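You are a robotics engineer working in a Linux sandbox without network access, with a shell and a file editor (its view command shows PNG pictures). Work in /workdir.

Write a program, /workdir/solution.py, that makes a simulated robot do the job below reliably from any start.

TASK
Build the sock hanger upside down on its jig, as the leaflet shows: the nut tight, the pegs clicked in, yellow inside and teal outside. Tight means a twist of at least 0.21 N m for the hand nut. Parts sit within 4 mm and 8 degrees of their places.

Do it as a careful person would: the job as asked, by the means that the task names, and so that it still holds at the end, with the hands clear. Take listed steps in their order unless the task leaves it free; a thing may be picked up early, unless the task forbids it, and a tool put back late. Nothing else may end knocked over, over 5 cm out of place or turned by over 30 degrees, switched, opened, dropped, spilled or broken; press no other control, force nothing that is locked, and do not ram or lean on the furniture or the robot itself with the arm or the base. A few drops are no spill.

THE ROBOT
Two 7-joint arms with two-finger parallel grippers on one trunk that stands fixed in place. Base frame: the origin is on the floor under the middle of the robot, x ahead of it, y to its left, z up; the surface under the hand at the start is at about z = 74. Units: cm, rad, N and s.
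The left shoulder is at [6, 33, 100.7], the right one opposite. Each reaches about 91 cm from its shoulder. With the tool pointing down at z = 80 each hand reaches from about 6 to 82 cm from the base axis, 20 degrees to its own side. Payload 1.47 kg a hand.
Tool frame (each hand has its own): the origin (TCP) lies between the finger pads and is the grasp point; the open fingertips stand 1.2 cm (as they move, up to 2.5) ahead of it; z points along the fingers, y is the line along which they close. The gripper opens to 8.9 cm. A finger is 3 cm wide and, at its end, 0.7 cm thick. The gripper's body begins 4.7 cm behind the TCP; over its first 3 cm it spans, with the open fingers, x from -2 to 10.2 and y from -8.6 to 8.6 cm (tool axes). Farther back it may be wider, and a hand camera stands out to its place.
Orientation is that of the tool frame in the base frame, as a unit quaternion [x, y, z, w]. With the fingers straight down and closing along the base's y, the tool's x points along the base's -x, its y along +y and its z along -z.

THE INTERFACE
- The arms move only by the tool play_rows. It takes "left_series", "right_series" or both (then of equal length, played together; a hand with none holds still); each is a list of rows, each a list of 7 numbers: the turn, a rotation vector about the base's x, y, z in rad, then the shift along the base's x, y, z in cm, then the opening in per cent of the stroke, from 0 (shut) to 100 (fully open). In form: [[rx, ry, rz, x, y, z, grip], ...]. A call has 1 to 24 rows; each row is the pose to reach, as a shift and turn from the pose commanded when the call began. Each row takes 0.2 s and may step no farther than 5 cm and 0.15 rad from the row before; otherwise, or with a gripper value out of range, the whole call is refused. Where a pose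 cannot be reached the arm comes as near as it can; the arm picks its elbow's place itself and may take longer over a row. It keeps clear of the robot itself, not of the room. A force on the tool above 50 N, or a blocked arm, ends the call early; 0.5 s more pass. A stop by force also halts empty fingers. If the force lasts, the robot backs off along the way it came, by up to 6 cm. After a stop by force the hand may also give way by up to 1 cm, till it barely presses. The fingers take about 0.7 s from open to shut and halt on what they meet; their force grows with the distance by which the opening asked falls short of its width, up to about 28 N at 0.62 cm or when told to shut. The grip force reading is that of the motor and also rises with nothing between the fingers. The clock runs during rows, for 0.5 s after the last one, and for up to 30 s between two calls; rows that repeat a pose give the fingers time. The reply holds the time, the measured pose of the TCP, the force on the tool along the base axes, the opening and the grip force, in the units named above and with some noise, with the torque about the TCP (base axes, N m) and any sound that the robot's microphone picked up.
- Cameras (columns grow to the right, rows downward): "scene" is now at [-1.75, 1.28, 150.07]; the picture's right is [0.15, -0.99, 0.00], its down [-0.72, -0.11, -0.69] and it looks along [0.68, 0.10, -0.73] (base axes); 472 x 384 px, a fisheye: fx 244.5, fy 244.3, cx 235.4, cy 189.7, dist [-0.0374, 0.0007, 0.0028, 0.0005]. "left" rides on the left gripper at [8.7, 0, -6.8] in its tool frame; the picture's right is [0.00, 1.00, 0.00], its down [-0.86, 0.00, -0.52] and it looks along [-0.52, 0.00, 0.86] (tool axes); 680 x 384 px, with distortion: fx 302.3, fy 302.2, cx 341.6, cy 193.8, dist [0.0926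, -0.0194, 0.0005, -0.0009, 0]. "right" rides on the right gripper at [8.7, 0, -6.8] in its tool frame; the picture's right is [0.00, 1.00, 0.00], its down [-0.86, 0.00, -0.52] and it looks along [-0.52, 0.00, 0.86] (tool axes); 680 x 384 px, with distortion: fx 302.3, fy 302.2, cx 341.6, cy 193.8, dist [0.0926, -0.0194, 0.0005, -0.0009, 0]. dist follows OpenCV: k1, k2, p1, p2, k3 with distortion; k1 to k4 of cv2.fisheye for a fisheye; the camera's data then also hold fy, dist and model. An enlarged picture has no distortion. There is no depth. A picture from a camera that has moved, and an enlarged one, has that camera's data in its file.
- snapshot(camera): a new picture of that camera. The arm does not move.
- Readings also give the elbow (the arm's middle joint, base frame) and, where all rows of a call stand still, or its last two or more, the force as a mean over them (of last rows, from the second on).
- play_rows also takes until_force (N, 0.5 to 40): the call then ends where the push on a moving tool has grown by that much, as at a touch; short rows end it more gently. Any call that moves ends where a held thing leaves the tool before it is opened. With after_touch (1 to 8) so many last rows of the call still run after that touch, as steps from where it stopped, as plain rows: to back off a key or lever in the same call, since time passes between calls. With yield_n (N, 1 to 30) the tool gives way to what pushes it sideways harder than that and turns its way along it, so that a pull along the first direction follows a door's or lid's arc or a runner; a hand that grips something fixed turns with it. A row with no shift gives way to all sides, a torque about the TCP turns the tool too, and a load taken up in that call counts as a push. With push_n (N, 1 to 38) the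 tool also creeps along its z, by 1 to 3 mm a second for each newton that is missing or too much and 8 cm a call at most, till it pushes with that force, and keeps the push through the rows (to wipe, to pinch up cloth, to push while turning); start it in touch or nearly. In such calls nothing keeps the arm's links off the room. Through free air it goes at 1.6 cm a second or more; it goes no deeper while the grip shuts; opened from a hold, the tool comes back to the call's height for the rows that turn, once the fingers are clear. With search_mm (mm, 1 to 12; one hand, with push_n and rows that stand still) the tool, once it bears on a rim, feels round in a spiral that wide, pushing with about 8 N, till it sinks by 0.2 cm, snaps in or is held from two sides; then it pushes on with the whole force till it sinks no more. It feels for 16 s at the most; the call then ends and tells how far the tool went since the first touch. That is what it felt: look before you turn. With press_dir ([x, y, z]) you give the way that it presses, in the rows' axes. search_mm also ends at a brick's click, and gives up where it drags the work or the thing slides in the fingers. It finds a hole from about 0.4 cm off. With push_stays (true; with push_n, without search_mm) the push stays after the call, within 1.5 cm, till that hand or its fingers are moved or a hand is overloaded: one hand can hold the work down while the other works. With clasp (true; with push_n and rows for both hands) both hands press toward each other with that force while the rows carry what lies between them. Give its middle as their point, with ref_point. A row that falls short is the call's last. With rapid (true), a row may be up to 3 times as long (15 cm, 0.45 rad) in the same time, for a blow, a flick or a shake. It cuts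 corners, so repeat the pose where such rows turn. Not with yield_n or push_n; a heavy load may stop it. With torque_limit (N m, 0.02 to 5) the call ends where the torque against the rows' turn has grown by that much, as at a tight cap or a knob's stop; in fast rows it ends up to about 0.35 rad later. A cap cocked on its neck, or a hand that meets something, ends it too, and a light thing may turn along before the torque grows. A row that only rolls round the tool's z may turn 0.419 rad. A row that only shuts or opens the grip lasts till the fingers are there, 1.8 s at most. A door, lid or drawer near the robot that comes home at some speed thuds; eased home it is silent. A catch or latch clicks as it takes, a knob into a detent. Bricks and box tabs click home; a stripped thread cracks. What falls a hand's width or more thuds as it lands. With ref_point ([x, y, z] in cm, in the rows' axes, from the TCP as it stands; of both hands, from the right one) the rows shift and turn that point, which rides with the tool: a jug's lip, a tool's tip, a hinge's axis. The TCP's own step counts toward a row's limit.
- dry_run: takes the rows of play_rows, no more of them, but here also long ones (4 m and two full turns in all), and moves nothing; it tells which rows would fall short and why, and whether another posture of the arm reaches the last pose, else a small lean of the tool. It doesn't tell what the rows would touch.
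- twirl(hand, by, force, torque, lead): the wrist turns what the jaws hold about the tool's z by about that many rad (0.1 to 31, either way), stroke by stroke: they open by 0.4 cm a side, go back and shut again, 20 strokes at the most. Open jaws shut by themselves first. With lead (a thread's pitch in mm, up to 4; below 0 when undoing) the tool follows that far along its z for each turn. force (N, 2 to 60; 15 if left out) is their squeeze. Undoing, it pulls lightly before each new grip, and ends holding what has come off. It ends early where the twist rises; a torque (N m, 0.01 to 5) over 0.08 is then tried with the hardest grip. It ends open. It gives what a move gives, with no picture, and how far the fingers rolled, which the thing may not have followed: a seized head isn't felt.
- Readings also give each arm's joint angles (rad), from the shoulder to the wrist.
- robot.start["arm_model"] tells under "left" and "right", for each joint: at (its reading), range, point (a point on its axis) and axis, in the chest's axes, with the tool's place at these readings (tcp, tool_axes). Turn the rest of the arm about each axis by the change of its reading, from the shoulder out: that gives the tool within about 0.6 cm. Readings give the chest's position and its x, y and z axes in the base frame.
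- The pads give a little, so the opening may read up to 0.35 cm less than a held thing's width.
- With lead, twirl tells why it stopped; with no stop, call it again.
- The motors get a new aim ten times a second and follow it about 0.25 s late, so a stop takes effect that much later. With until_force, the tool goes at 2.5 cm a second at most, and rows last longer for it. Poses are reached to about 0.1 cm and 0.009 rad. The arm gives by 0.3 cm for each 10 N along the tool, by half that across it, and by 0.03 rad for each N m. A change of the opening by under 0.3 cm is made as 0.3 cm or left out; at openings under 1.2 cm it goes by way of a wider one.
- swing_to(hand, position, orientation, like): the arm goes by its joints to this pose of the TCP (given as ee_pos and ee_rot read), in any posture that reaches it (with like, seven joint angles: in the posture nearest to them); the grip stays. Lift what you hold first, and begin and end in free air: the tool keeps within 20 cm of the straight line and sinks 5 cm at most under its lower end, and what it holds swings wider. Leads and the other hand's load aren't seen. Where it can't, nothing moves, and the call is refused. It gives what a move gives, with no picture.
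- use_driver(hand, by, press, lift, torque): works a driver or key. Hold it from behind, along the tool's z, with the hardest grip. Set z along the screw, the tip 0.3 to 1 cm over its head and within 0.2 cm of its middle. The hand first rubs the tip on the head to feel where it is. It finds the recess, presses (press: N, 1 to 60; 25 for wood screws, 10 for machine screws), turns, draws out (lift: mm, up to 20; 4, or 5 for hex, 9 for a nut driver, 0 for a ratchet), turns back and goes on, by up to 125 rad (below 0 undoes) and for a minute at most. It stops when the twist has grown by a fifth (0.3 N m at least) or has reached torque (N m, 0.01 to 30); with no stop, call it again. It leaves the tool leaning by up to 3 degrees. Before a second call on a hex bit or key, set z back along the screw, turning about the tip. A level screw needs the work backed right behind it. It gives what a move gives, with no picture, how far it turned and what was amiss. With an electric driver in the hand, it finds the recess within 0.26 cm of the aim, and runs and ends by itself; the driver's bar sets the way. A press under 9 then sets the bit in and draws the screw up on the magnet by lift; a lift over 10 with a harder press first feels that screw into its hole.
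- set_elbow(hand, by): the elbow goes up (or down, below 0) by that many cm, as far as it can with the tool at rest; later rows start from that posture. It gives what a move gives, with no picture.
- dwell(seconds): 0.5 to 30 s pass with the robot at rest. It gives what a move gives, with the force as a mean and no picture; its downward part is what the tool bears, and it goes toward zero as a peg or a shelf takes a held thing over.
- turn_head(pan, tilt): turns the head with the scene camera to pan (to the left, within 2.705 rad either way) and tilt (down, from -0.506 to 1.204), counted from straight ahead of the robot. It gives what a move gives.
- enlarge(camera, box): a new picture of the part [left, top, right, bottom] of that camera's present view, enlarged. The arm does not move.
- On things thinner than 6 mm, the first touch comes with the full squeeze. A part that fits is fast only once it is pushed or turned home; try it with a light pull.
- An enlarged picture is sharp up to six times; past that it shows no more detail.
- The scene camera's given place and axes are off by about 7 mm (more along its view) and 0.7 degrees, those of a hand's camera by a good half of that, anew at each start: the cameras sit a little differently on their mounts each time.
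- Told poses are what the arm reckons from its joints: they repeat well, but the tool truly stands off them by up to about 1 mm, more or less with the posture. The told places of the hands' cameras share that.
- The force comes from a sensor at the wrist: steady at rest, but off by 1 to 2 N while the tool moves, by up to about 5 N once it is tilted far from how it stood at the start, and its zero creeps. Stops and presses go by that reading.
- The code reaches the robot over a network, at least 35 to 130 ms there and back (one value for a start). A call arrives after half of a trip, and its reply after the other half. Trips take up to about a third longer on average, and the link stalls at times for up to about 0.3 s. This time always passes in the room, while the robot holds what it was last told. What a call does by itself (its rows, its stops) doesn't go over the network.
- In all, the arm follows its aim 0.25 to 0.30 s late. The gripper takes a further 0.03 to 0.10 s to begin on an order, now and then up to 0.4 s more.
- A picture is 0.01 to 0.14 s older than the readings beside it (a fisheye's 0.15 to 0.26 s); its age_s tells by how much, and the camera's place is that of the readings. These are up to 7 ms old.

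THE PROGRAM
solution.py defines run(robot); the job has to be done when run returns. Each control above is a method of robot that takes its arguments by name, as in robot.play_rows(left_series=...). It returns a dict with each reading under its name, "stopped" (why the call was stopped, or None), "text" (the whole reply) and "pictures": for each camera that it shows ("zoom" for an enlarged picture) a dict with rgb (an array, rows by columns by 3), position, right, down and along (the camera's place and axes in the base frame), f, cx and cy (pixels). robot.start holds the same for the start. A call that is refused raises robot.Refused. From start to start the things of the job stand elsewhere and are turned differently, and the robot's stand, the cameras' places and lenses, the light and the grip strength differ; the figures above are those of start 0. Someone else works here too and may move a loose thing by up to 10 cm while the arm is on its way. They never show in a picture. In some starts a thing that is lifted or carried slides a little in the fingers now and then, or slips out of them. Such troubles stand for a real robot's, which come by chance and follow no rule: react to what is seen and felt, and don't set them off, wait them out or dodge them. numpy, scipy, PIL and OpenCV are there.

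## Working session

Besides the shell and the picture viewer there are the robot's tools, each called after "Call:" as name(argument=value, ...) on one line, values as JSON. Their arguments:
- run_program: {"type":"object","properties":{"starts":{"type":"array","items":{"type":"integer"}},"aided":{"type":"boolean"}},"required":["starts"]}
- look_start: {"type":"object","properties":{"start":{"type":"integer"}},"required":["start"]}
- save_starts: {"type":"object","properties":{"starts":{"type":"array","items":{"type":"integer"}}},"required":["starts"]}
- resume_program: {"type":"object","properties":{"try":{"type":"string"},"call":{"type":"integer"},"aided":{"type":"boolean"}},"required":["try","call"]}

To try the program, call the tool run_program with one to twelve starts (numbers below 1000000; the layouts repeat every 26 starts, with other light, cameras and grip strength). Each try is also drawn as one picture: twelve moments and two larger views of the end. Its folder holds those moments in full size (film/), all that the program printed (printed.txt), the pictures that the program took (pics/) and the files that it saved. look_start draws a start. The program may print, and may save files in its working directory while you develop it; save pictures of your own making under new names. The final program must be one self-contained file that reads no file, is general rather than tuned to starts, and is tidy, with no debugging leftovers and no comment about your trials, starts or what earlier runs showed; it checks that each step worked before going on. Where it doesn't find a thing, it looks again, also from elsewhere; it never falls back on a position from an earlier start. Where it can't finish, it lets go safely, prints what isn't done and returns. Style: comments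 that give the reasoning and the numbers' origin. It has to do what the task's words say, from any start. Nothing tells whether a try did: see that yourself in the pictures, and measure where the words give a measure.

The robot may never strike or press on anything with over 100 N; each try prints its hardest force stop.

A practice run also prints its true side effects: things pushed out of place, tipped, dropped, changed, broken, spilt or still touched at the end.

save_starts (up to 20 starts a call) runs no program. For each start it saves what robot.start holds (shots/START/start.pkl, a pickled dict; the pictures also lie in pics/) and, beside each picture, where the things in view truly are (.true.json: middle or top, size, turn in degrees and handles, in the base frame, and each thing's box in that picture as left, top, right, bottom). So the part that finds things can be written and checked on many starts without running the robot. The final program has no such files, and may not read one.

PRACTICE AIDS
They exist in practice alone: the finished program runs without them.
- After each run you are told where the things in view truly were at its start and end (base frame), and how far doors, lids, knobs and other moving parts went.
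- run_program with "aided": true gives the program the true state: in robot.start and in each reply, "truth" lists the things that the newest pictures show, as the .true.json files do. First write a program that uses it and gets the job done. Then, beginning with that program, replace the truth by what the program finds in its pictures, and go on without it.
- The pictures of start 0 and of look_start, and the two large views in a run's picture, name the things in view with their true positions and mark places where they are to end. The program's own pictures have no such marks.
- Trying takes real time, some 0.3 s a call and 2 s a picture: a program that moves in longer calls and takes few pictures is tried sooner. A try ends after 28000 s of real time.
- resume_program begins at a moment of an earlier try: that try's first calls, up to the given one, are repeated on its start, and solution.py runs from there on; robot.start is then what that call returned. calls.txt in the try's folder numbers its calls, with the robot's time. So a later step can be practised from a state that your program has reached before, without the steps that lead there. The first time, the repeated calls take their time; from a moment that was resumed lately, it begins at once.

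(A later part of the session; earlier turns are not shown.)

```bash
cd /workdir && cat src/c_hand.py src/d_parts.py
```

```text
# ---------------------------------------------------------------- what the hand must keep clear of
class Box:
    def __init__(self, pose, low, high):
        self.pose = pose @ shift(*np.add(low, high) / 2)
        self.half = np.subtract(high, low) / 2
        self.middle, self.size = self.pose[:3, 3], np.linalg.norm(self.half)

    def gap(self, points):
        over = abs((points - self.middle) @ self.pose[:3, :3]) - self.half
        return np.linalg.norm(np.maximum(over, 0), axis=-1) + np.minimum(over.max(-1), 0)


class Easel(Box):
    """The leaflet: a box with its front cut back along the printed face."""

    def __init__(self, pose):
        super().__init__(pose, (0, -LEAFLET_WIDTH / 2, 0), (LEAFLET_DEPTH, LEAFLET_WIDTH / 2, LEAFLET_HEIGHT))
        self.foot, self.normal = pose[:3, 3], pose[:3, :3] @ unit(np.array([-LEAFLET_HEIGHT, 0, LEAFLET_SETBACK]))

    def gap(self, points):
        """It topples at a touch and its place is known less well than the jig's, so it counts 0.5 cm larger."""
        return np.maximum(super().gap(points), (points - self.foot) @ self.normal) - 0.5


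class Drum:
    """An upright cylinder."""

    def __init__(self, centre, radius, low, high):
        self.middle, self.half = np.array([centre[0], centre[1], (low + high) / 2]), np.array([radius, (high - low) / 2])
        self.size = np.linalg.norm(self.half)

    def gap(self, points):
        local = points - self.middle
        over = np.stack([np.hypot(local[..., 0], local[..., 1]), abs(local[..., 2])], -1) - self.half
        return np.linalg.norm(np.maximum(over, 0), axis=-1) + np.minimum(over.max(-1), 0)


def clearance(points, solids):
    """For each point, the gap to the nearest solid, or to the table, which fingertips may come 0.15 cm nearer to."""
    gap = np.minimum(points[..., 2] - TABLE + 0.15, 5.0)
    low, high = points.reshape(-1, 3).min(0), points.reshape(-1, 3).max(0)
    for solid in solids:
        if np.linalg.norm(solid.middle - np.clip(solid.middle, low, high)) < solid.size + 5.0:
            close = ((points - solid.middle) ** 2).sum(-1) < (solid.size + 5.0) ** 2
            gap[close] = np.minimum(gap[close], solid.gap(points[close]))
    return gap


def tip_ahead(opening):
    """How far the fingertips stand ahead of the TCP: they swing on links 5.47 cm long, farthest out at 1.8 cm open."""
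    return 2.52 - 5.47 + np.sqrt(5.47 ** 2 - (opening / 2 - 0.9) ** 2)


@functools.lru_cache(maxsize=None)
def hand_points(opening):
    """Points on the hand's skin in the tool frame, from its side views, and the gap that each has to keep."""
    side, tip = opening / 2, tip_ahead(opening)
    knuckle, elbow = (side + 1.75, tip - 4.6), (5.3 + 0.38 * opening, -4.1 - 0.035 * opening ** 2)
    finger = np.vstack([grid(np.linspace(-1.5, 1.5, 5), [side + 0.1, side + 0.78], [tip, tip - 1, tip - 2.5, tip - 4]),
                        grid([-0.9, 0, 0.9], [side + 1.35], [tip - 1, tip - 2.2, tip - 3.4])])
    link = np.vstack([line((x, *start), (x, *end)) for x in (-0.9, 0.9)
                      for start, end in ((knuckle, elbow), (elbow, (5.1, -9.0)))])
    body = [grid([-half, 0, half] if z > -5 else [-half, half], np.linspace(-5.15, 5.15, 8), [z])
            for z, half in ((-4.7, 2.1), (-6.2, 2.3), (-8, 2.6), (-10, 2.9), (-12.5, 3.3), (-15.5, 3.75))]
    body += [grid([-1.5, 0, 1.5], [-5.15, 5.15], [-6.2, -8, -10, -12.5, -15.5]),
             grid([-5.5, -4.3], [-1.6, 0, 1.6], [-8, -10, -12])]                       # the box on the hand's back
    body += [line((start[0], y, start[1]), (end[0], y, end[1]), 1.3) for y in (-1.3, 0, 1.3)
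             for start, end in (((7.3, -7.4), (9.5, -6.2)), ((9.5, -6.2), (11, -8.8)), ((3.6, -11.5), (7.3, -8.8)))]  # camera
    body += [radius * spokes(12) + [0, 0, z] for radius, z in ((5.4, -17), (6, -21), (7, -25), (7, -30))]   # wrist
    parts = [finger, finger * [1, -1, 1], link, link * [1, -1, 1], np.vstack(body)]
    return np.vstack(parts), np.concatenate([np.full(len(part), gap) for part, gap in zip(parts, (0.22, 0.22, 0.35, 0.35, 0.45))])


def finger_pieces(opening):
    """What the hand's camera sees of the fingers, as convex pieces in the tool frame, a little enlarged."""
    side, tip = opening / 2, tip_ahead(opening)
    pieces = [grid([-1.55, 1.55], [side - 0.08, side + 0.85], [tip + 0.1, tip - 5.0]),
              grid([-1.1, 1.1], [side, side + 1.45], [tip - 0.8, tip - 5.0]),
              np.vstack([grid([-1.2, 1.2], [side + 0.3, side + 2.4], [tip - 3.4]), grid([-1.2, 1.2], [side + 1.5, 5.9 + 0.38 * opening], [-5.5])])]
    return pieces + [piece * [1, -1, 1] for piece in pieces]


# A wide open finger's outline: the pad's tip and far side, the finger's tip and back, and its rib; y counts from the pad.
FINGER_EDGES = [Edge.straight(np.multiply(start, [1, side, 1]), np.multiply(end, [1, side, 1]), np.multiply(outward, [1, side, 1]), (0.5, 0.5, 0.5), 0.12)
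                .moved(shift(y=side * (STROKE - 0.01) / 2)) for side in (-1, 1) for start, end, outward in (
                    ((1.1, 0, 1.03), (-1.1, 0, 1.03), (0, 0, 1)), ((-1.45, 0, 0.5), (-1.45, 0, -2.2), (-1, 0, 0)),
                    ((1.5, 0.3, 1.02), (1.5, 0.6, 1.02), (0, 0, 1)), ((1.5, 0.76, 0.7), (1.5, 0.76, -0.6), (0, 1, 0)),
                    ((0.9, 1.3, -1.3), (0.9, 1.3, -2.3), (0, 1, 0)))]


# ---------------------------------------------------------------- a hand
class Hand:
    def __init__(self, robot, side):
        self.robot, self.side = robot, side
        self.sign = 1 if side == 'left' else -1
        self.shoulder = np.add(robot.start['chest position'], robot.start['arm_model'][side]['point'][1])
        self.mount, self.parked, self.sag = CAMERA_MOUNT, False, 0.0
        self.clicked = False
        self.take_up(None)
        self.note(robot.start)
        self.opening = self.width                    # as asked for; width is as read

    def call(self, control, **arguments):
        try:
            return self.note(getattr(self.robot, control)(**arguments))
        except self.robot.Refused as refusal:
            raise Trouble(f'the robot refused a move: {refusal}') from refusal

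    def note(self, reply):
        self.reply = reply
        self.pose = shift(*reply[self.side + '_ee_pos']) @ shift(z=-self.sag)
        self.pose[:3, :3] = Rotation.from_quat(reply[self.side + '_ee_rot']).as_matrix()
        self.width = reply[self.side + '_grip_width']
        self.joints = np.array(reply[self.side + '_joint angles'])
        self.force = np.array(reply.get(self.side + '_mean force', reply[self.side + '_contact_force']), float)
        self.twist = reply[self.side + '_ft_torque'][2]
        self.clicked |= 'snap' in str(reply.get('heard'))
        return reply

    def take_up(self, kind, held=None, span=0.0):
        """Notes what the fingers hold: its kind, its pose in the tool frame and its width between them."""
        self.kind, self.held, self.span = kind, held, span

    def correct_height(self, view, sag):
        """The tool truly stands a millimetre or two off its told height; this takes in what a picture shows of that."""
        self.sag += sag
        for pose in (self.pose, view.pose, view.tool):
            pose[2, 3] -= sag

    # ---- reach
    def posture(self, poses):
        """For each tool pose, the span from the shoulder to the wrist, and the spin from where the last joint ends.

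        That joint cannot turn the camera past the forearm; an elbow that leans moves that place by up to 0.4 rad.
        """
        axis = poses[..., :3, 2]
        back = self.shoulder - (poses[..., :3, 3] - WRIST_TO_TCP * axis)
        along = (back * axis).sum(-1)
        across = back - along[..., None] * axis
        spin = np.arctan2((np.cross(poses[..., :3, 0], unit(across)) * axis).sum(-1), (poses[..., :3, 0] * unit(across)).sum(-1))
        return np.hypot(np.linalg.norm(across, axis=-1) - WRIST_OFFSET, along), spin % (2 * np.pi)

    def stretch(self, poses):
        """For each tool pose, the cm by which the arm could still stretch or fold."""
        span = self.posture(poses)[0]
        return np.minimum(UPPER_ARM + FOREARM - span, span - 15.0)

    def slack(self, poses):
        """For each tool pose, the cm that the arm has to spare with its elbow up; below zero it is out of reach."""
        return np.minimum(self.stretch(poses), 30 * (np.pi - 0.5 - abs(self.posture(poses)[1] - np.pi)))

    def room(self, poses, opening, solids):
        """For each tool pose, by how much the hand keeps more than its gaps, and the forearm 1 cm.

        The forearm is about 10 cm thick and, with the elbow up, stays above the line from the wrist to the shoulder.
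        """
        points, gaps = hand_points(round(opening, 1))
        wrists = poses[:, :3, 3] - WRIST_TO_TCP * poses[:, :3, 2]
        forearm = wrists[:, None] + unit(self.shoulder - wrists)[:, None] * np.arange(4, 36, 2)[:, None]
        underside = (forearm[:, :, None] + np.vstack([-5 * UP, 4 * spokes(6) - 3 * UP])).reshape(len(poses), -1, 3)
        return np.minimum((clearance(carry(poses, points), solids) - gaps).min(-1), clearance(underside, solids).min(-1) - 1.0)

    def effort(self, start, end):
        """A cost for the time that it takes from poses to poses."""
        return 0.01 * np.linalg.norm(end[..., :3, 3] - start[..., :3, 3], axis=-1) + 0.12 * abs(self.posture(end)[1] - self.posture(start)[1])

    def coordinates(self, pose):
        """Range, bearing and height from the shoulder, the tool's lean, and its spin from the last joint's end."""
        x, y = pose[:2, 3] - self.shoulder[:2]
        bearing = np.arctan2(y, x)
        normal = np.cross(-UP, pose[:3, 2])
        lean = unit(normal) * np.arccos(np.clip(-pose[2, 2], -1, 1))
        spin = heading(turn(*-lean) @ pose @ FINGERS_DOWN) - bearing
        return np.array([np.hypot(x, y), bearing, pose[2, 3], *lean[:2], nearest_turn(spin, self.posture(pose)[1])])

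    def standing(self):
        """The coordinates as the tool stands; near the last joint's end only its reading tells on which side the spin is."""
        coordinates = self.coordinates(self.pose)
        return np.r_[coordinates[:5], nearest_turn(coordinates[5], np.pi - self.joints[6])]

    def pose_at(self, coordinates):
        reach, bearing, z, lean_x, lean_y, spin = coordinates
        place = shift(*(self.shoulder[:2] + reach * np.array([np.cos(bearing), np.sin(bearing)])), z)
        return place @ turn(lean_x, lean_y) @ turn(z=spin + bearing) @ FINGERS_DOWN

    # ---- moves
    def rows(self, poses):
        return [[*map(float, turn_between(self.pose, pose)), *map(float, pose[:3, 3] - self.pose[:3, 3]),
                 float(np.clip(100 * self.opening / STROKE, 0, 100))] for pose in poses]

    def play(self, poses, **options):
        """Plays poses as rows, twenty to a call so that no call turns by half a turn; ends at the first stop."""
        for first in range(0, len(poses), 20):
            if self.call('play_rows', **{self.side + '_series': self.rows(poses[first:first + 20])}, **options)['stopped']:
                break
        return self.reply['stopped']

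    def move(self, goal, step=2.0, rest=0, **options):
        """Goes in a straight line, step cm to a row."""
        twist, way = turn_between(self.pose, goal), goal[:3, 3] - self.pose[:3, 3]
        count = int(max(1, np.ceil(np.linalg.norm(way) / step), np.ceil(np.linalg.norm(twist) / 0.12)))
        poses = []
        for part in np.arange(1, count + 1) / count:
            poses.append(turn(*twist * part) @ self.pose)
            poses[-1][:3, 3] = self.pose[:3, 3] + way * part
        return self.play(poses + [goal] * rest, **options)

    def feel(self, goal, force, step=0.5):
        """Goes slowly, and stops where it meets something."""
        return self.move(goal, step, until_force=force)

    def grip(self, opening):
        self.opening = opening
        return self.play([self.pose] * 2)

    def holds(self, width):
        """The pads give, so the opening may read 0.35 cm under a held thing's width."""
        return self.opening == 0 and width - 0.45 < self.width < width + 0.35

    def route(self, goal, solids):
        """The lowest way to a pose that the arm reaches and that keeps 1.5 cm more than the hand's gaps, else the best."""
        start, end = self.standing(), self.coordinates(goal)
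        best = (-np.inf, None)
        for rise, draw in sorted(grid([0, 3, 6, 10, 14, 19, 25], [0, 3, 7, 12, 18]).tolist(), key=sum):
            corners = [start, start.copy(), end.copy(), end]
            for corner in corners[1:3]:
                corner[0] = min(corner[0], max(start[0], end[0], 55.0) - draw)
                corner[2] = max(corner[2], min(start[2], end[2]) + rise)
            poses = []
            for a, b in zip(corners, corners[1:]):
                length = np.hypot(np.hypot(b[0] - a[0], max(a[0], b[0]) * (b[1] - a[1])), b[2] - a[2])
                angle = np.linalg.norm([b[3] - a[3], b[4] - a[4], b[5] - a[5] + b[1] - a[1]])
                count = int(np.ceil(max(length / 4.0, angle / 0.125) - 0.01))
                poses += [self.pose_at(a + (b - a) * k / (2 * count)) for k in range(1, 2 * count + 1)]
            poses = np.array([self.pose] + poses)
            room, slack = self.room(poses, max(self.opening, self.width), solids), self.stretch(poses)
            if self.kind:
                room = np.minimum(room, clearance(carry(poses @ self.held, self.kind.skin), solids).min(1) - 0.2)
            # Near its two ends the way need only be as free as those are.
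            ends = [np.linalg.norm(poses[:, :3, 3] - poses[k, :3, 3], axis=1) for k in (0, -1)]
            need = np.minimum(1.5, np.minimum(room[0] + 0.1 * ends[0], room[-1] + 0.1 * ends[1]) - 0.05)
            merit = min((room - need).min(), slack.min() - min(0.5, slack[0], slack[-1]) + 0.1)
            if merit >= 0:
                return list(poses[2::2])
            if (room >= np.minimum(need, 0)).all() and merit > best[0]:
                best = merit, list(poses[2::2])
        if best[0] < -1.5:
            raise Trouble('no free way')
        return best[1]

    def travel(self, goal, solids):
        """The repeated last row lets the arm come to rest before a picture is taken."""
        stopped = self.play(self.route(goal, solids) + [goal])
        if not stopped:
            self.raise_elbow()
        if not stopped and not near(self.pose, goal, 0.3, 0.03):
            stopped = self.move(goal, rest=1)
        if stopped or distance(self.pose, goal) > 0.6:
            raise Trouble(stopped or 'a pose is out of reach')

    def raise_elbow(self):
        """The arm lets its elbow drift to the side, which costs reach and shifts the last joint's end."""
        wrist = self.pose[:3, 3] - WRIST_TO_TCP * self.pose[:3, 2]
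        if abs((self.reply[self.side + '_elbow'] - self.shoulder) @ unit(np.cross(UP, wrist - self.shoulder))) > 9:
            self.call('set_elbow', hand=self.side, by=20)

    @property
    def wound_up(self):
        """Whether the shoulder's first and third joints have turned against each other, toward their ends."""
        return abs(self.joints[2]) > 1.5

    def unwind(self):
        """Only at the parking place, since the tool may swing 20 cm wide; the angles are those of a flat posture there."""
        with contextlib.suppress(Trouble):
            self.call('swing_to', hand=self.side, position=self.reply[self.side + '_ee_pos'],
                      orientation=self.reply[self.side + '_ee_rot'], like=[-1.0, -0.5, 0.0, 2.27, 0.0, 1.4, float(self.joints[6])])

    # ---- pictures
    def look(self):
        return View(self.robot.snapshot(camera=self.side)['pictures'][self.side], self.pose, self.mount, self.width)

    def calibrate(self):
        """Finds how the camera truly sits on the hand, by the dark outline of the wide open fingers; gives the view, or None."""
        picture = self.robot.snapshot(camera=self.side)['pictures'][self.side]
        view = View(picture)
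        view.pose = CAMERA_MOUNT
        # The mounts are said to be off by about 0.4 cm, more along the view, and 0.4 degrees.
        seen, shares = fit([view], lambda view, pose: FINGER_EDGES, np.eye(4), [0.25, 0.25, 0.45, 0.005, 0.005, 0.005],
                           (1.0, 0.4, 0.15, 0.08), CAMERA_MOUNT)
        if shares.mean() < 0.7:
            return None
        self.mount = inverse(seen) @ CAMERA_MOUNT
        return View(picture, self.pose, self.mount, self.width)
# ---------------------------------------------------------------- the loose parts
def barrel(radius, low, high, count=24):
    return np.vstack([radius * spokes(count) + z * UP for z in (low, high)])


def rounded_box(low, high, cut):
    corners, middle = grid(*zip(low, high)), np.add(low, high) / 2
    return np.vstack([corners - cut * np.sign(corners - middle) * (1 - axis) for axis in np.eye(3)])


def prism(*corners):
    """A piece of a peg, from its outline in x and z."""
    return np.array([(x, y, z) for x, z in corners for y in (-PEG_THICK / 2, PEG_THICK / 2)])


class Kind:
    """A part's shape and looks.

    pieces are convex, each given by its corners. Going outward over the part's outline the mix of red, green and blue
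    rises. face is points that show its colour from any side. circles are the edges of holes and rings in its upper face.
    pinches are the ways to take it, each as the point between the pads, the line along which they close, the width,
    how far the tips reach below it, and a cost. lies are the turns in which it rests on a table.
    """

    def __init__(self, name, tint, mix, pieces, face, circles=(), pinches=(), lies=(np.eye(4),), spacing=0.2):
        self.name, self.tint, self.mix, self.pieces, self.face = name, tint, mix, pieces, face
        self.circles, self.pinches, self.lies, self.spacing = list(circles), pinches, lies, spacing
        self.corners = np.vstack(pieces)
        self.low, self.high = self.corners.min(0), self.corners.max(0)
        self.middle = (self.low + self.high) / 2
        spine = np.eye(3)[np.argmax(self.high - self.low)] * np.max(self.high - self.low) / 2
        self.spine = line(self.middle - 0.9 * spine, self.middle + 0.9 * spine, 0.6)
        self.skin = np.vstack([self.corners, self.spine])

    def at(self, pose):
        return [carry(pose, piece) for piece in self.pieces]

    def outline(self, view, pose):
        eye = carry(inverse(pose), [view.eye])[0]
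        axes = pose[:3, :3].T @ view.pose[:3, :3]
        points, along, inner = [], [], []
        for piece in self.pieces:
            local = (piece - eye) @ axes
            hull = piece[cv2.convexHull((local[:, :2] / np.maximum(local[:, 2:], 0.1)).astype(np.float32), returnPoints=False)[:, 0]]
            sides = np.roll(hull, -1, 0) - hull
            reach = np.r_[0, np.cumsum(np.linalg.norm(sides, axis=1))]
            marks = np.arange(self.spacing / 2, reach[-1], self.spacing)
            which = np.searchsorted(reach, marks) - 1
            along.append(unit(sides[which]))
            points.append(hull[which] + along[-1] * (marks - reach[which])[:, None])
            inner.append(points[-1] - piece.mean(0))
        points, along, inner = np.vstack(points), np.vstack(along), np.vstack(inner)
        outward = unit(np.cross(along, points - eye))
        outward *= np.sign((outward * inner).sum(1))[:, None]
        beyond = points + outward * 2.5 * np.linalg.norm(points - eye, axis=1)[:, None] / view.focal[0]
        return Edge(points, along, outward, self.mix).only(view.read(view.cover(self.at(pose)), carry(pose, beyond)) < 0.5)

    def edges(self, view, pose):
        facing = unit(view.eye - carry(pose, [self.middle])[0]) @ pose[:3, 2] > 0.3
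        return [self.outline(view, pose)] + (self.circles if facing else [])

    def resting(self, point, turned, level):
        """The pose, turned so, with its middle over the point and its lowest corner on the level."""
        pose = turned @ shift(*-self.middle)
        return shift(point[0], point[1], level - carry(pose, self.corners)[:, 2].min()) @ pose


X, Y = np.eye(3)[:2]
RINGS = {'yellow': Edge.circle((SOCKET['yellow'], 0, 0), RING_RADIUS, (0, 0, 1), 24),
         'teal': Edge.circle((SOCKET['teal'], 0, 0), RING_RADIUS, (1, 0, 0), 24)}
# A bar is best held just outside the hub's ribs: near the hole, so that a push on the pin has little leverage on the grip.
BAR = Kind('bar', None, (-0.7, 0, -0.7), [rounded_box((BAR_FROM, -BAR_WIDTH / 2, -BAR_HEIGHT), (BAR_TO, BAR_WIDTH / 2, 0), 0.12)],
           line(X, 11 * X), [Edge.circle((0, 0, 0), PIN_HOLE_RADIUS, (1, 0, 0), 24), *RINGS.values()],
           [((x, 0, -BAR_HEIGHT / 2), axis, width, 0.4, 0.12 * abs(x - 4.5))
            for x in np.arange(0.5, 13) for axis, width in ((Y, BAR_WIDTH), (UP, BAR_HEIGHT))], spacing=0.5)
DISC = Kind('disc', 'blue', (0.7, 0, -0.7),
            [barrel(DISC_RADIUS, -DISC_HEIGHT, DISC_PLATE - DISC_HEIGHT, 48), barrel(BOSS_RADIUS, -DISC_HEIGHT, 0)],
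            barrel(3.6, -1.3, -1.2, 12), [Edge.circle((0, 0, 0), DISC_BORE, (0, 0, 1), 24)],
            [((0, 0, -0.7), axis, 2 * BOSS_RADIUS, 0.3, 0) for axis in spokes(24)[:12]], spacing=0.4)
NUT = Kind('nut', 'red', (-0.7, 0.7, 0), [barrel(NUT_RADIUS, -NUT_HEIGHT, 0)],
           barrel(1.1, -0.7, 0, 12), [Edge.circle((0, 0, 0), NUT_BORE, (1, 0, 0), 24)],
           [((0, 0, -NUT_HEIGHT / 2), axis, NUT_WIDTH, 0.4, 0) for axis in spokes(24)[:12]])
# Plug, collar, rod, the two levers, and the jaws with their nearly parallel waist.
PEG_PIECES = [barrel(0.275, 0, PEG_PLUG, 12), barrel(0.55, PEG_PLUG, 1.3, 16), barrel(0.18, 1.3, 4.4, 8),
              *[prism((side * 0.92, 1.78), (side * 0.7, 1.75), (side * 0.28, 4.45), (side * 0.61, 4.45)) for side in (-1, 1)],
              prism((-0.61, 4.4), (-0.57, 6.0), (-0.3, PEG_HEIGHT), (0.3, PEG_HEIGHT), (0.57, 6.0), (0.61, 4.4))]
PEG_PINCHES = [((0, 0, 5.6), Y, PEG_THICK, 1.0, 0), ((0, 0, 4.9), Y, PEG_THICK, 1.0, 1.5), ((0, 0, 5.6), X, 1.2, 1.0, 6)]
PEG_LIES = [turn(x=side * np.pi / 2) for side in (-1, 1)] + [turn(y=side * (np.pi / 2 + 0.08)) for side in (-1, 1)]     # flat, and on a lever
PEGS = {tint: Kind(tint + ' peg', tint, mix, PEG_PIECES, line(2.2 * UP, 6.8 * UP, 0.3), (), PEG_PINCHES, PEG_LIES)
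        for tint, mix in (('yellow', (-0.4, 0, 1)), ('teal', (1, -0.6, 0)))}
# The rack's frame: origin in the middle of its board, at the height of the pegs' tips.
BOARD = Kind('rack', 'wood', (-2.0, 2.0, 0), [grid([-0.5, 0.5], [-0.5, 0.5], [0, 1]) * RACK_SIZE + (TABLE - PEG_IN_RACK) * UP], None, spacing=0.5)


class Part:
    """A part and where it is; range is how far the camera was that saw it there."""

    def __init__(self, kind, pose, range=0.0):
        self.kind, self.pose, self.range = kind, pose, range

    @property
    def middle(self):
        return carry(self.pose, [self.kind.middle])[0]

    @property
    def upright(self):
        return self.pose[2, 2] > 0.9

    def pieces(self):
        return self.kind.at(self.pose)

    def solids(self):
        if self.kind in (DISC, NUT) and self.upright:
            return [Drum(piece.mean(0), np.ptp(piece[:, 0]) / 2, piece[:, 2].min(), piece[:, 2].max()) for piece in self.pieces()]
        return [Box(self.pose, self.kind.low, self.kind.high)]
```

```bash
cd /workdir && cat src/e_jig.py src/f_spot.py
```

```text
# ---------------------------------------------------------------- finding the jig and the leaflet
def ring_mean(image, inner, outer):
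    """The mean of an image over a ring round each cell; radii in cells."""
    reach = np.linalg.norm(sheet((0, 0, 0), outer, 1), axis=-1)
    kernel = ((reach >= inner) & (reach <= outer)).astype(np.float32)
    return cv2.filter2D(image, -1, kernel / kernel.sum(), borderType=cv2.BORDER_CONSTANT)


def spot_hub(view):
    """The hub is the blue spot with wood all round it; the disc and the leaflet's drawings have none."""
    cell, points = 0.5, sheet((55, 0, JIG_TOP + 0.5), 70, 0.5)
    blue, wood = (view.plan(view.tint(name), points)[0] for name in ('blue', 'wood'))
    score = ring_mean(blue, 0, HUB_RADIUS / cell) * ring_mean(wood, 6.5 / cell, 14 / cell)
    if score.max() < 0.35:
        return None
    return np.r_[points.reshape(-1, 3)[score.argmax(), :2], JIG_TOP]


def leaflet_face(across, up):
    """Points of the leaflet's printed face, across from its middle and up its slope."""
    slope = unit(np.array([LEAFLET_SETBACK, 0, LEAFLET_HEIGHT]))
    return np.asarray(across)[..., None] * [0, 1, 0] + np.asarray(up)[..., None] * slope


def leaflet_edges(view, pose):
    """Its foot and the lower part of its sides, where the green table lies behind them."""
    half, mix = LEAFLET_WIDTH / 2, (-2.0, 1.6, 0)
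    return [Edge.straight(leaflet_face(-half, 0), leaflet_face(half, 0), leaflet_face(0, -1), mix, 0.5)] + [
        Edge.straight(leaflet_face(side * half, 1), leaflet_face(side * half, 14), (0, side, 0), mix, 0.4) for side in (-1, 1)]


def spot_leaflet(view, hub):
    """Tries places behind the jig for the one with table all round the face's lower half and none on it."""
    half = LEAFLET_WIDTH / 2
    table = np.where(view.cover([hub + JIG_RADIUS * 1.05 * spokes(24)]) > 0, 0.5, view.tint('table'))

    def border(offset):
        sides = [leaflet_face(np.full(8, side * (half + offset)), np.linspace(1.5, 12, 8)) for side in (-1, 1)]
        return np.vstack([leaflet_face(np.linspace(1 - half, half - 1, 22), np.full(22, -offset))] + sides)

    best = np.array([hub[0] + 22, hub[1], 0.0])
    for step, counts in ((1.5, (12, 14, 10)), (0.5, (4, 4, 4))):
        trials = best + grid(*[np.arange(-count, count + 1) for count in counts]) * [step, step, step / 25]
        poses = np.tile(shift(z=TABLE), (len(trials), 1, 1))
        poses[:, :2, 3], poses[:, :3, :3] = trials[:, :2], Rotation.from_rotvec(trials[:, 2:] * UP).as_matrix()
        score = sum(np.sign(offset) * view.read(table, carry(poses, border(offset * step))).mean(1) for offset in (-2, -0.7, 0.7, 2)) / 2
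        best = trials[score.argmax()]
    return poses[score.argmax()] if score.max() > 0.15 else None


HUB_RIM = Edge.circle((0, 0, 0), HUB_RADIUS, (1, 0, 0), 72)
JIG_RIM = Edge.circle((0, 0, 0), JIG_RADIUS, (-3, 3, 0), 160)


def rims(view, pose):
    """The edge of the jig's opening, and that of its plate where the plate's side is turned away."""
    outward = ((carry(pose, JIG_RIM.points) - view.eye) * (JIG_RIM.outward @ pose[:3, :3].T)).sum(1) > 0
    return [edge.only(view.shows(carry(pose, edge.points))) for edge in (HUB_RIM, JIG_RIM.only(outward))]


def hub_heading(view, centre):
    """The heading of one of the six pins: pins and ribs are the only places where the blue plate is not plain."""
    marks = np.vstack([grid([3.8, 4.0, 4.2, 4.4], [-0.9, -0.7, 0.7, 0.9], [0.3, 0.6, 0.9]),
                       barrel(0.3, 0.4, PIN_HEIGHT - 0.15, 12) + PIN_CIRCLE * X])
    angles = np.arange(720) * np.pi / 360
    blue = cv2.GaussianBlur(view.logs[2], (0, 0), 0.04 * view.focal[0] / np.linalg.norm(view.eye - centre))
    steep = np.hypot(*np.gradient(blue)) * cv2.erode((view.tint('blue') > 0.5).astype(np.float32), np.ones((7, 7)))
    score = view.read(steep, carry(shift(*centre) @ turns(angles[:, None] * UP), marks)).mean(1)
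    return angles[gaussian_filter1d(score.reshape(6, 120).sum(0), 3, mode='wrap').argmax()]


# ---------------------------------------------------------------- finding the loose parts in a picture
def ground(view, level, cell):
    """Points on a level, as far as the picture is sharp enough there."""
    height = view.eye[2] - level
    ahead = view.pose[:3, 2] * height / max(-view.pose[2, 2], 0.7)
    return sheet([*(view.eye + ahead)[:2], level], min(1.5 * height, 42), cell)


def peaks(score, least, apart):
    """The places of a score's highest values, at least so many cells apart."""
    found = []
    tops = np.argwhere((score >= least) & (score == cv2.dilate(score, np.ones((5, 5)))))
    for cell in sorted(map(tuple, tops), key=lambda cell: -score[cell]):
        if all(np.hypot(cell[0] - other[0], cell[1] - other[1]) > apart for other in found):
            found.append(cell)
    return found


def likeness(view, kind, pose):
    """About 1 if the picture has the part's colour, or a bar's ends, rings and hole, where this pose puts them; -1 if it has not."""
    if kind is BAR:
        return bar_score(view, pose[None])[0] - 0.35
    points = carry(pose, kind.face)
    shown = view.shows(points)
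    return 2 * view.read(view.tint(kind.tint), points[shown]).mean() - 1 if shown.mean() > 0.25 else 0.0


def looks_like(view, kind, pose):
    return likeness(view, kind, pose) > 0.2


def plainly_missing(view, kind, pose):
    return likeness(view, kind, pose) < -0.6


def settle(view, kind, pose, span):
    """Fits a part that rests on something level; gives it, or None if it is not there."""
    middle = carry(pose, [kind.middle])[0]
    spin = 0 if kind in (DISC, NUT) else 0.2
    pose, shares = fit([view], kind.edges, pose, [span, span, 0, 0, 0, spin], (span, span / 2.5, 0.12), shift(*middle))
    return Part(kind, pose, np.linalg.norm(middle - view.eye)) if shares[0] > 0.4 and looks_like(view, kind, pose) else None


def spot_round(view, kind, level):
    """The disc or the nut: a spot of its colour and size, with none of that colour round it."""
    cell, radius = 0.3, kind.high[0]
    points = ground(view, level + (0.4 if kind is DISC else 0.9), cell)
    tint, shown = view.plan(view.tint(kind.tint), points)
    shown = shown.astype(np.float32)
    share = ring_mean(shown, 0, radius / cell)
    score = ring_mean(tint * shown, 0, radius / cell) / np.maximum(share, 0.55) - 2 * ring_mean(tint * shown, radius / cell + 1, radius / cell + 5)
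    parts = [settle(view, kind, kind.resting(points[cell], np.eye(4), level), 0.8) for cell in peaks(score, 0.5, 2 * radius / cell)[:2]]
    return [part for part in parts if part]


def overlap(view, part):
    """How well a part's shape covers the patch of its colour round it: what they share, over what either takes up."""
    shape = view.cover(part.pieces())
    patch = view.tint(part.kind.tint) * cv2.dilate(shape, np.ones((15, 15)))
    return (np.minimum(shape, patch) * (1 - view.hidden)).sum() / (np.maximum(shape, patch) * (1 - view.hidden)).sum()


def spot_pegs(view, kind, level):
    """Pegs that have fallen over: streaks of their colour, tried with the plug at either end, lying flat and on a lever."""
    cell, parts = 0.2, []
    points = ground(view, level + PEG_THICK / 2, cell)
    tint, shown = view.plan(view.tint(kind.tint), points)
    count, labels = cv2.connectedComponents(cv2.morphologyEx(np.uint8((tint > 0.5) & shown), cv2.MORPH_CLOSE, np.ones((4, 4))))
    for label in range(1, count):
        patch = points[labels == label]
        if not 3 < len(patch) * cell ** 2 < 24:      # cm2; a peg covers 7 from straight above, and a socket's ring 0.8
            continue
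        axis = np.linalg.svd(patch - patch.mean(0), full_matrices=False)[2][0]
        along = (patch - patch.mean(0)) @ axis
        middle = patch.mean(0) + axis * (along.min() + along.max()) / 2
        turned = [turn(z=np.arctan2(way[1], way[0]) - np.arctan2(lie[1, 2], lie[0, 2])) @ lie for way in (axis, -axis) for lie in kind.lies[::2]]
        trials = [part for part in (settle(view, kind, kind.resting(middle, pose, level), 0.8) for pose in turned) if part]
        parts += [part for part in sorted(trials, key=lambda part: overlap(view, part))[-1:] if overlap(view, part) > 0.55]
    return parts


def whiteness(view):
    """Bright and not green: the bars stand out in it from the green table, and from the wood, which has little blue."""
    if 'white' not in view.channels:
        view.channels['white'] = view.logs[0] + view.logs[2] - view.logs[1]
    return view.channels['white']


def ridges(view, level):
    """White strips as long as a bar and darker on both sides all along: their middles and headings, best first."""
    cell = 0.3
    points = ground(view, level + BAR_HEIGHT / 2, cell)
    white, shown = view.plan(whiteness(view), points)
    size, length = white.shape[::-1], round(10.5 / cell)
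    best, headings = np.zeros(white.shape, np.float32), np.zeros(white.shape)
    for angle in np.arange(36) * np.pi / 36:
        # In the turned plan, a strip with this heading runs down the columns; closing along them fills its holes.
        spin = cv2.getRotationMatrix2D(((size[0] - 1) / 2,) * 2, -np.degrees(angle), 1.0)
        seen = cv2.blur(cv2.warpAffine(shown.astype(np.float32), spin, size), (1, 3)) > 0.99
        strip = cv2.blur(cv2.warpAffine(white, spin, size), (3, 3))
        filled = np.where(seen, cv2.morphologyEx(strip, cv2.MORPH_CLOSE, np.ones((9, 1))), np.nan)
        strip = np.where(seen, strip, np.nan)
        sides = [np.fmin(np.roll(strip, 5 * side, 1), np.roll(strip, 8 * side, 1)) for side in (-1, 1)]
        ridge = filled - np.fmax(*sides)
        known = np.isfinite(ridge)
        share = cv2.blur(known.astype(np.float32), (1, length))
        score = cv2.erode(np.where(known, ridge, 9).astype(np.float32), np.ones((length, 1))) * share * (share > 0.55)
        score = cv2.warpAffine(score, spin, size, flags=cv2.INTER_NEAREST | cv2.WARP_INVERSE_MAP)
        headings[score > best] = angle
        best = np.maximum(best, score)
    red, _, blue = view.logs
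    neutral = abs(cv2.medianBlur(view.plan(red - blue, points)[0], 3)) < 0.4
    return [(points[cell], headings[cell]) for cell in peaks(best * cv2.dilate(neutral.astype(np.float32), np.ones((3, 3))), 0.1, 6)]


def bar_score(view, poses):
    """For each pose, how plainly a bar is there: up to 0.5 for each ring and the hole, half that for each end.

    What is missing counts against it, and what is hidden does not count.
    """
    red, green, blue = view.logs

    def values(channel, points):
        points = carry(poses, points)
        return np.where(view.shows(points), view.read(channel, points), np.nan)

    def mark(channel, x, radius):
        beside = np.array([x - 1.1, x - 0.9] if x else [0.9, 1.1])[:, None] * X
        return np.tanh((values(channel, radius * spokes(8) + x * X).mean(-1) - values(channel, beside).mean(-1)) / 0.25)

    # Seen aslant, the bar's own end hides one of the two places beyond it, so the darker one counts.
    white = whiteness(view)
    face = np.fmax.reduce(values(white, np.array([1.5, 3, 4.5, 7.5, 9, 10.5])[:, None] * X), -1)
    ends = [face - values(white, [(x + out * 0.7, 0, z) for z in (0, -BAR_HEIGHT)]).min(-1) for x, out in ((BAR_FROM, -1), (BAR_TO, 1))]
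    hole = mark(-green, 0, 0.2) - 1.5 * np.maximum(mark(green - red, 0, 0.4) - 0.3, 0)        # dark, and without the teal ring
    marks = np.array([mark(red - blue, SOCKET['yellow'], 0.4), mark(green - red, SOCKET['teal'], 0.4), hole])
    return np.nansum(np.minimum(marks - 0.5, 2 * marks - 1), 0) + np.nansum(np.tanh(np.array(ends) / 0.25) - 0.5, 0) / 2


def spot_bars(view, kind, level):
    parts = []
    for point, angle in ridges(view, level)[:16]:
        if clearance(point[None], [solid for part in parts for solid in part.solids()])[0] < 0.5:
            continue
        trials = grid(np.arange(-5, 5.1, 0.2), [-0.5, -0.25, 0, 0.25, 0.5], [-0.05, 0, 0.05], [0, np.pi])
        poses = shift(*point) @ turn(z=angle) @ shifts(trials[:, :3] * [1, 1, 0]) @ turns(trials[:, 2:].sum(1)[:, None] * UP) @ shift(*-kind.middle)
        score = bar_score(view, poses)
        part = settle(view, kind, poses[score.argmax()], 0.45) if score.max() > 0.85 else None
        parts += [part] if part else []
    return parts


def rack_slots():
    """Each hole of the rack in its frame, with the colour of its peg."""
    return [(shift(i * RACK_PITCH[0], j * RACK_PITCH[1]), 'yellow' if j < 0 else 'teal') for j in (-1.5, -0.5, 0.5, 1.5) for i in (-1, 0, 1)]


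def spot_rack(view, slots):
    """The likeliest pose of the rack, from those pegs that are still in it and from its board, and the share of them seen there."""
    cell = 0.3
    points = ground(view, PEG_IN_RACK, cell)
    stands = {}
    for name in PEGS:
        tint = view.tint(name)
        layers = [view.plan(tint, points + z * UP) for z in (2.0, 3.2, 4.4, 5.6, 6.8)]
        stands[name] = cv2.blur(np.mean([layer * shown for layer, shown in layers], 0) ** 2, (3, 3))
    table, shown = view.plan(view.tint('table'), points + (TABLE + RACK_SIZE[2] - PEG_IN_RACK) * UP)
    table = cv2.blur(np.where(shown, table, 0.5).astype(np.float32), (3, 3))
    board = grid([-1, -0.5, 0, 0.5, 1], [-1, 1], [0]), grid([-1, 1], [-0.6, 0, 0.6], [0])
    terms = [(stands[name], slot[:3, 3], 1.0) for slot, name in slots]
    terms += [(table, point * (np.array(RACK_SIZE) / 2 + offset), 0.1 * np.sign(offset)) for point in np.vstack(board) for offset in (-0.7, 1.5)]
    reach = round(13 / cell)
    likely = sum(stands.values()) > 0.4
    if not likely.any():
        return None, 0.0
    low, high = np.maximum(np.argwhere(likely).min(0) - reach, 0), np.argwhere(likely).max(0) + reach
    high = np.minimum(high, len(points))
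    padded = {id(image): np.pad(image, reach) for image, _, _ in terms}
    best = (-np.inf, None)
    for angle in np.arange(120) * np.pi / 60:
        score = 0
        for image, point, weight in terms:
            row, column = np.round(carry(turn(z=angle), [point])[0, :2] / cell).astype(int) + reach
            score = score + weight * padded[id(image)][low[0] + row:high[0] + row, low[1] + column:high[1] + column]
        if score.max() > best[0]:
            best = score.max(), shift(*points[tuple(low + np.unravel_index(score.argmax(), score.shape))]) @ turn(z=angle)
    return best[1], np.mean([looks_like(view, PEGS[name], best[1] @ slot) for slot, name in slots])


def spot(view, kind, level):
    return (spot_bars if kind is BAR else spot_round if kind in (DISC, NUT) else spot_pegs)(view, kind, level)
```

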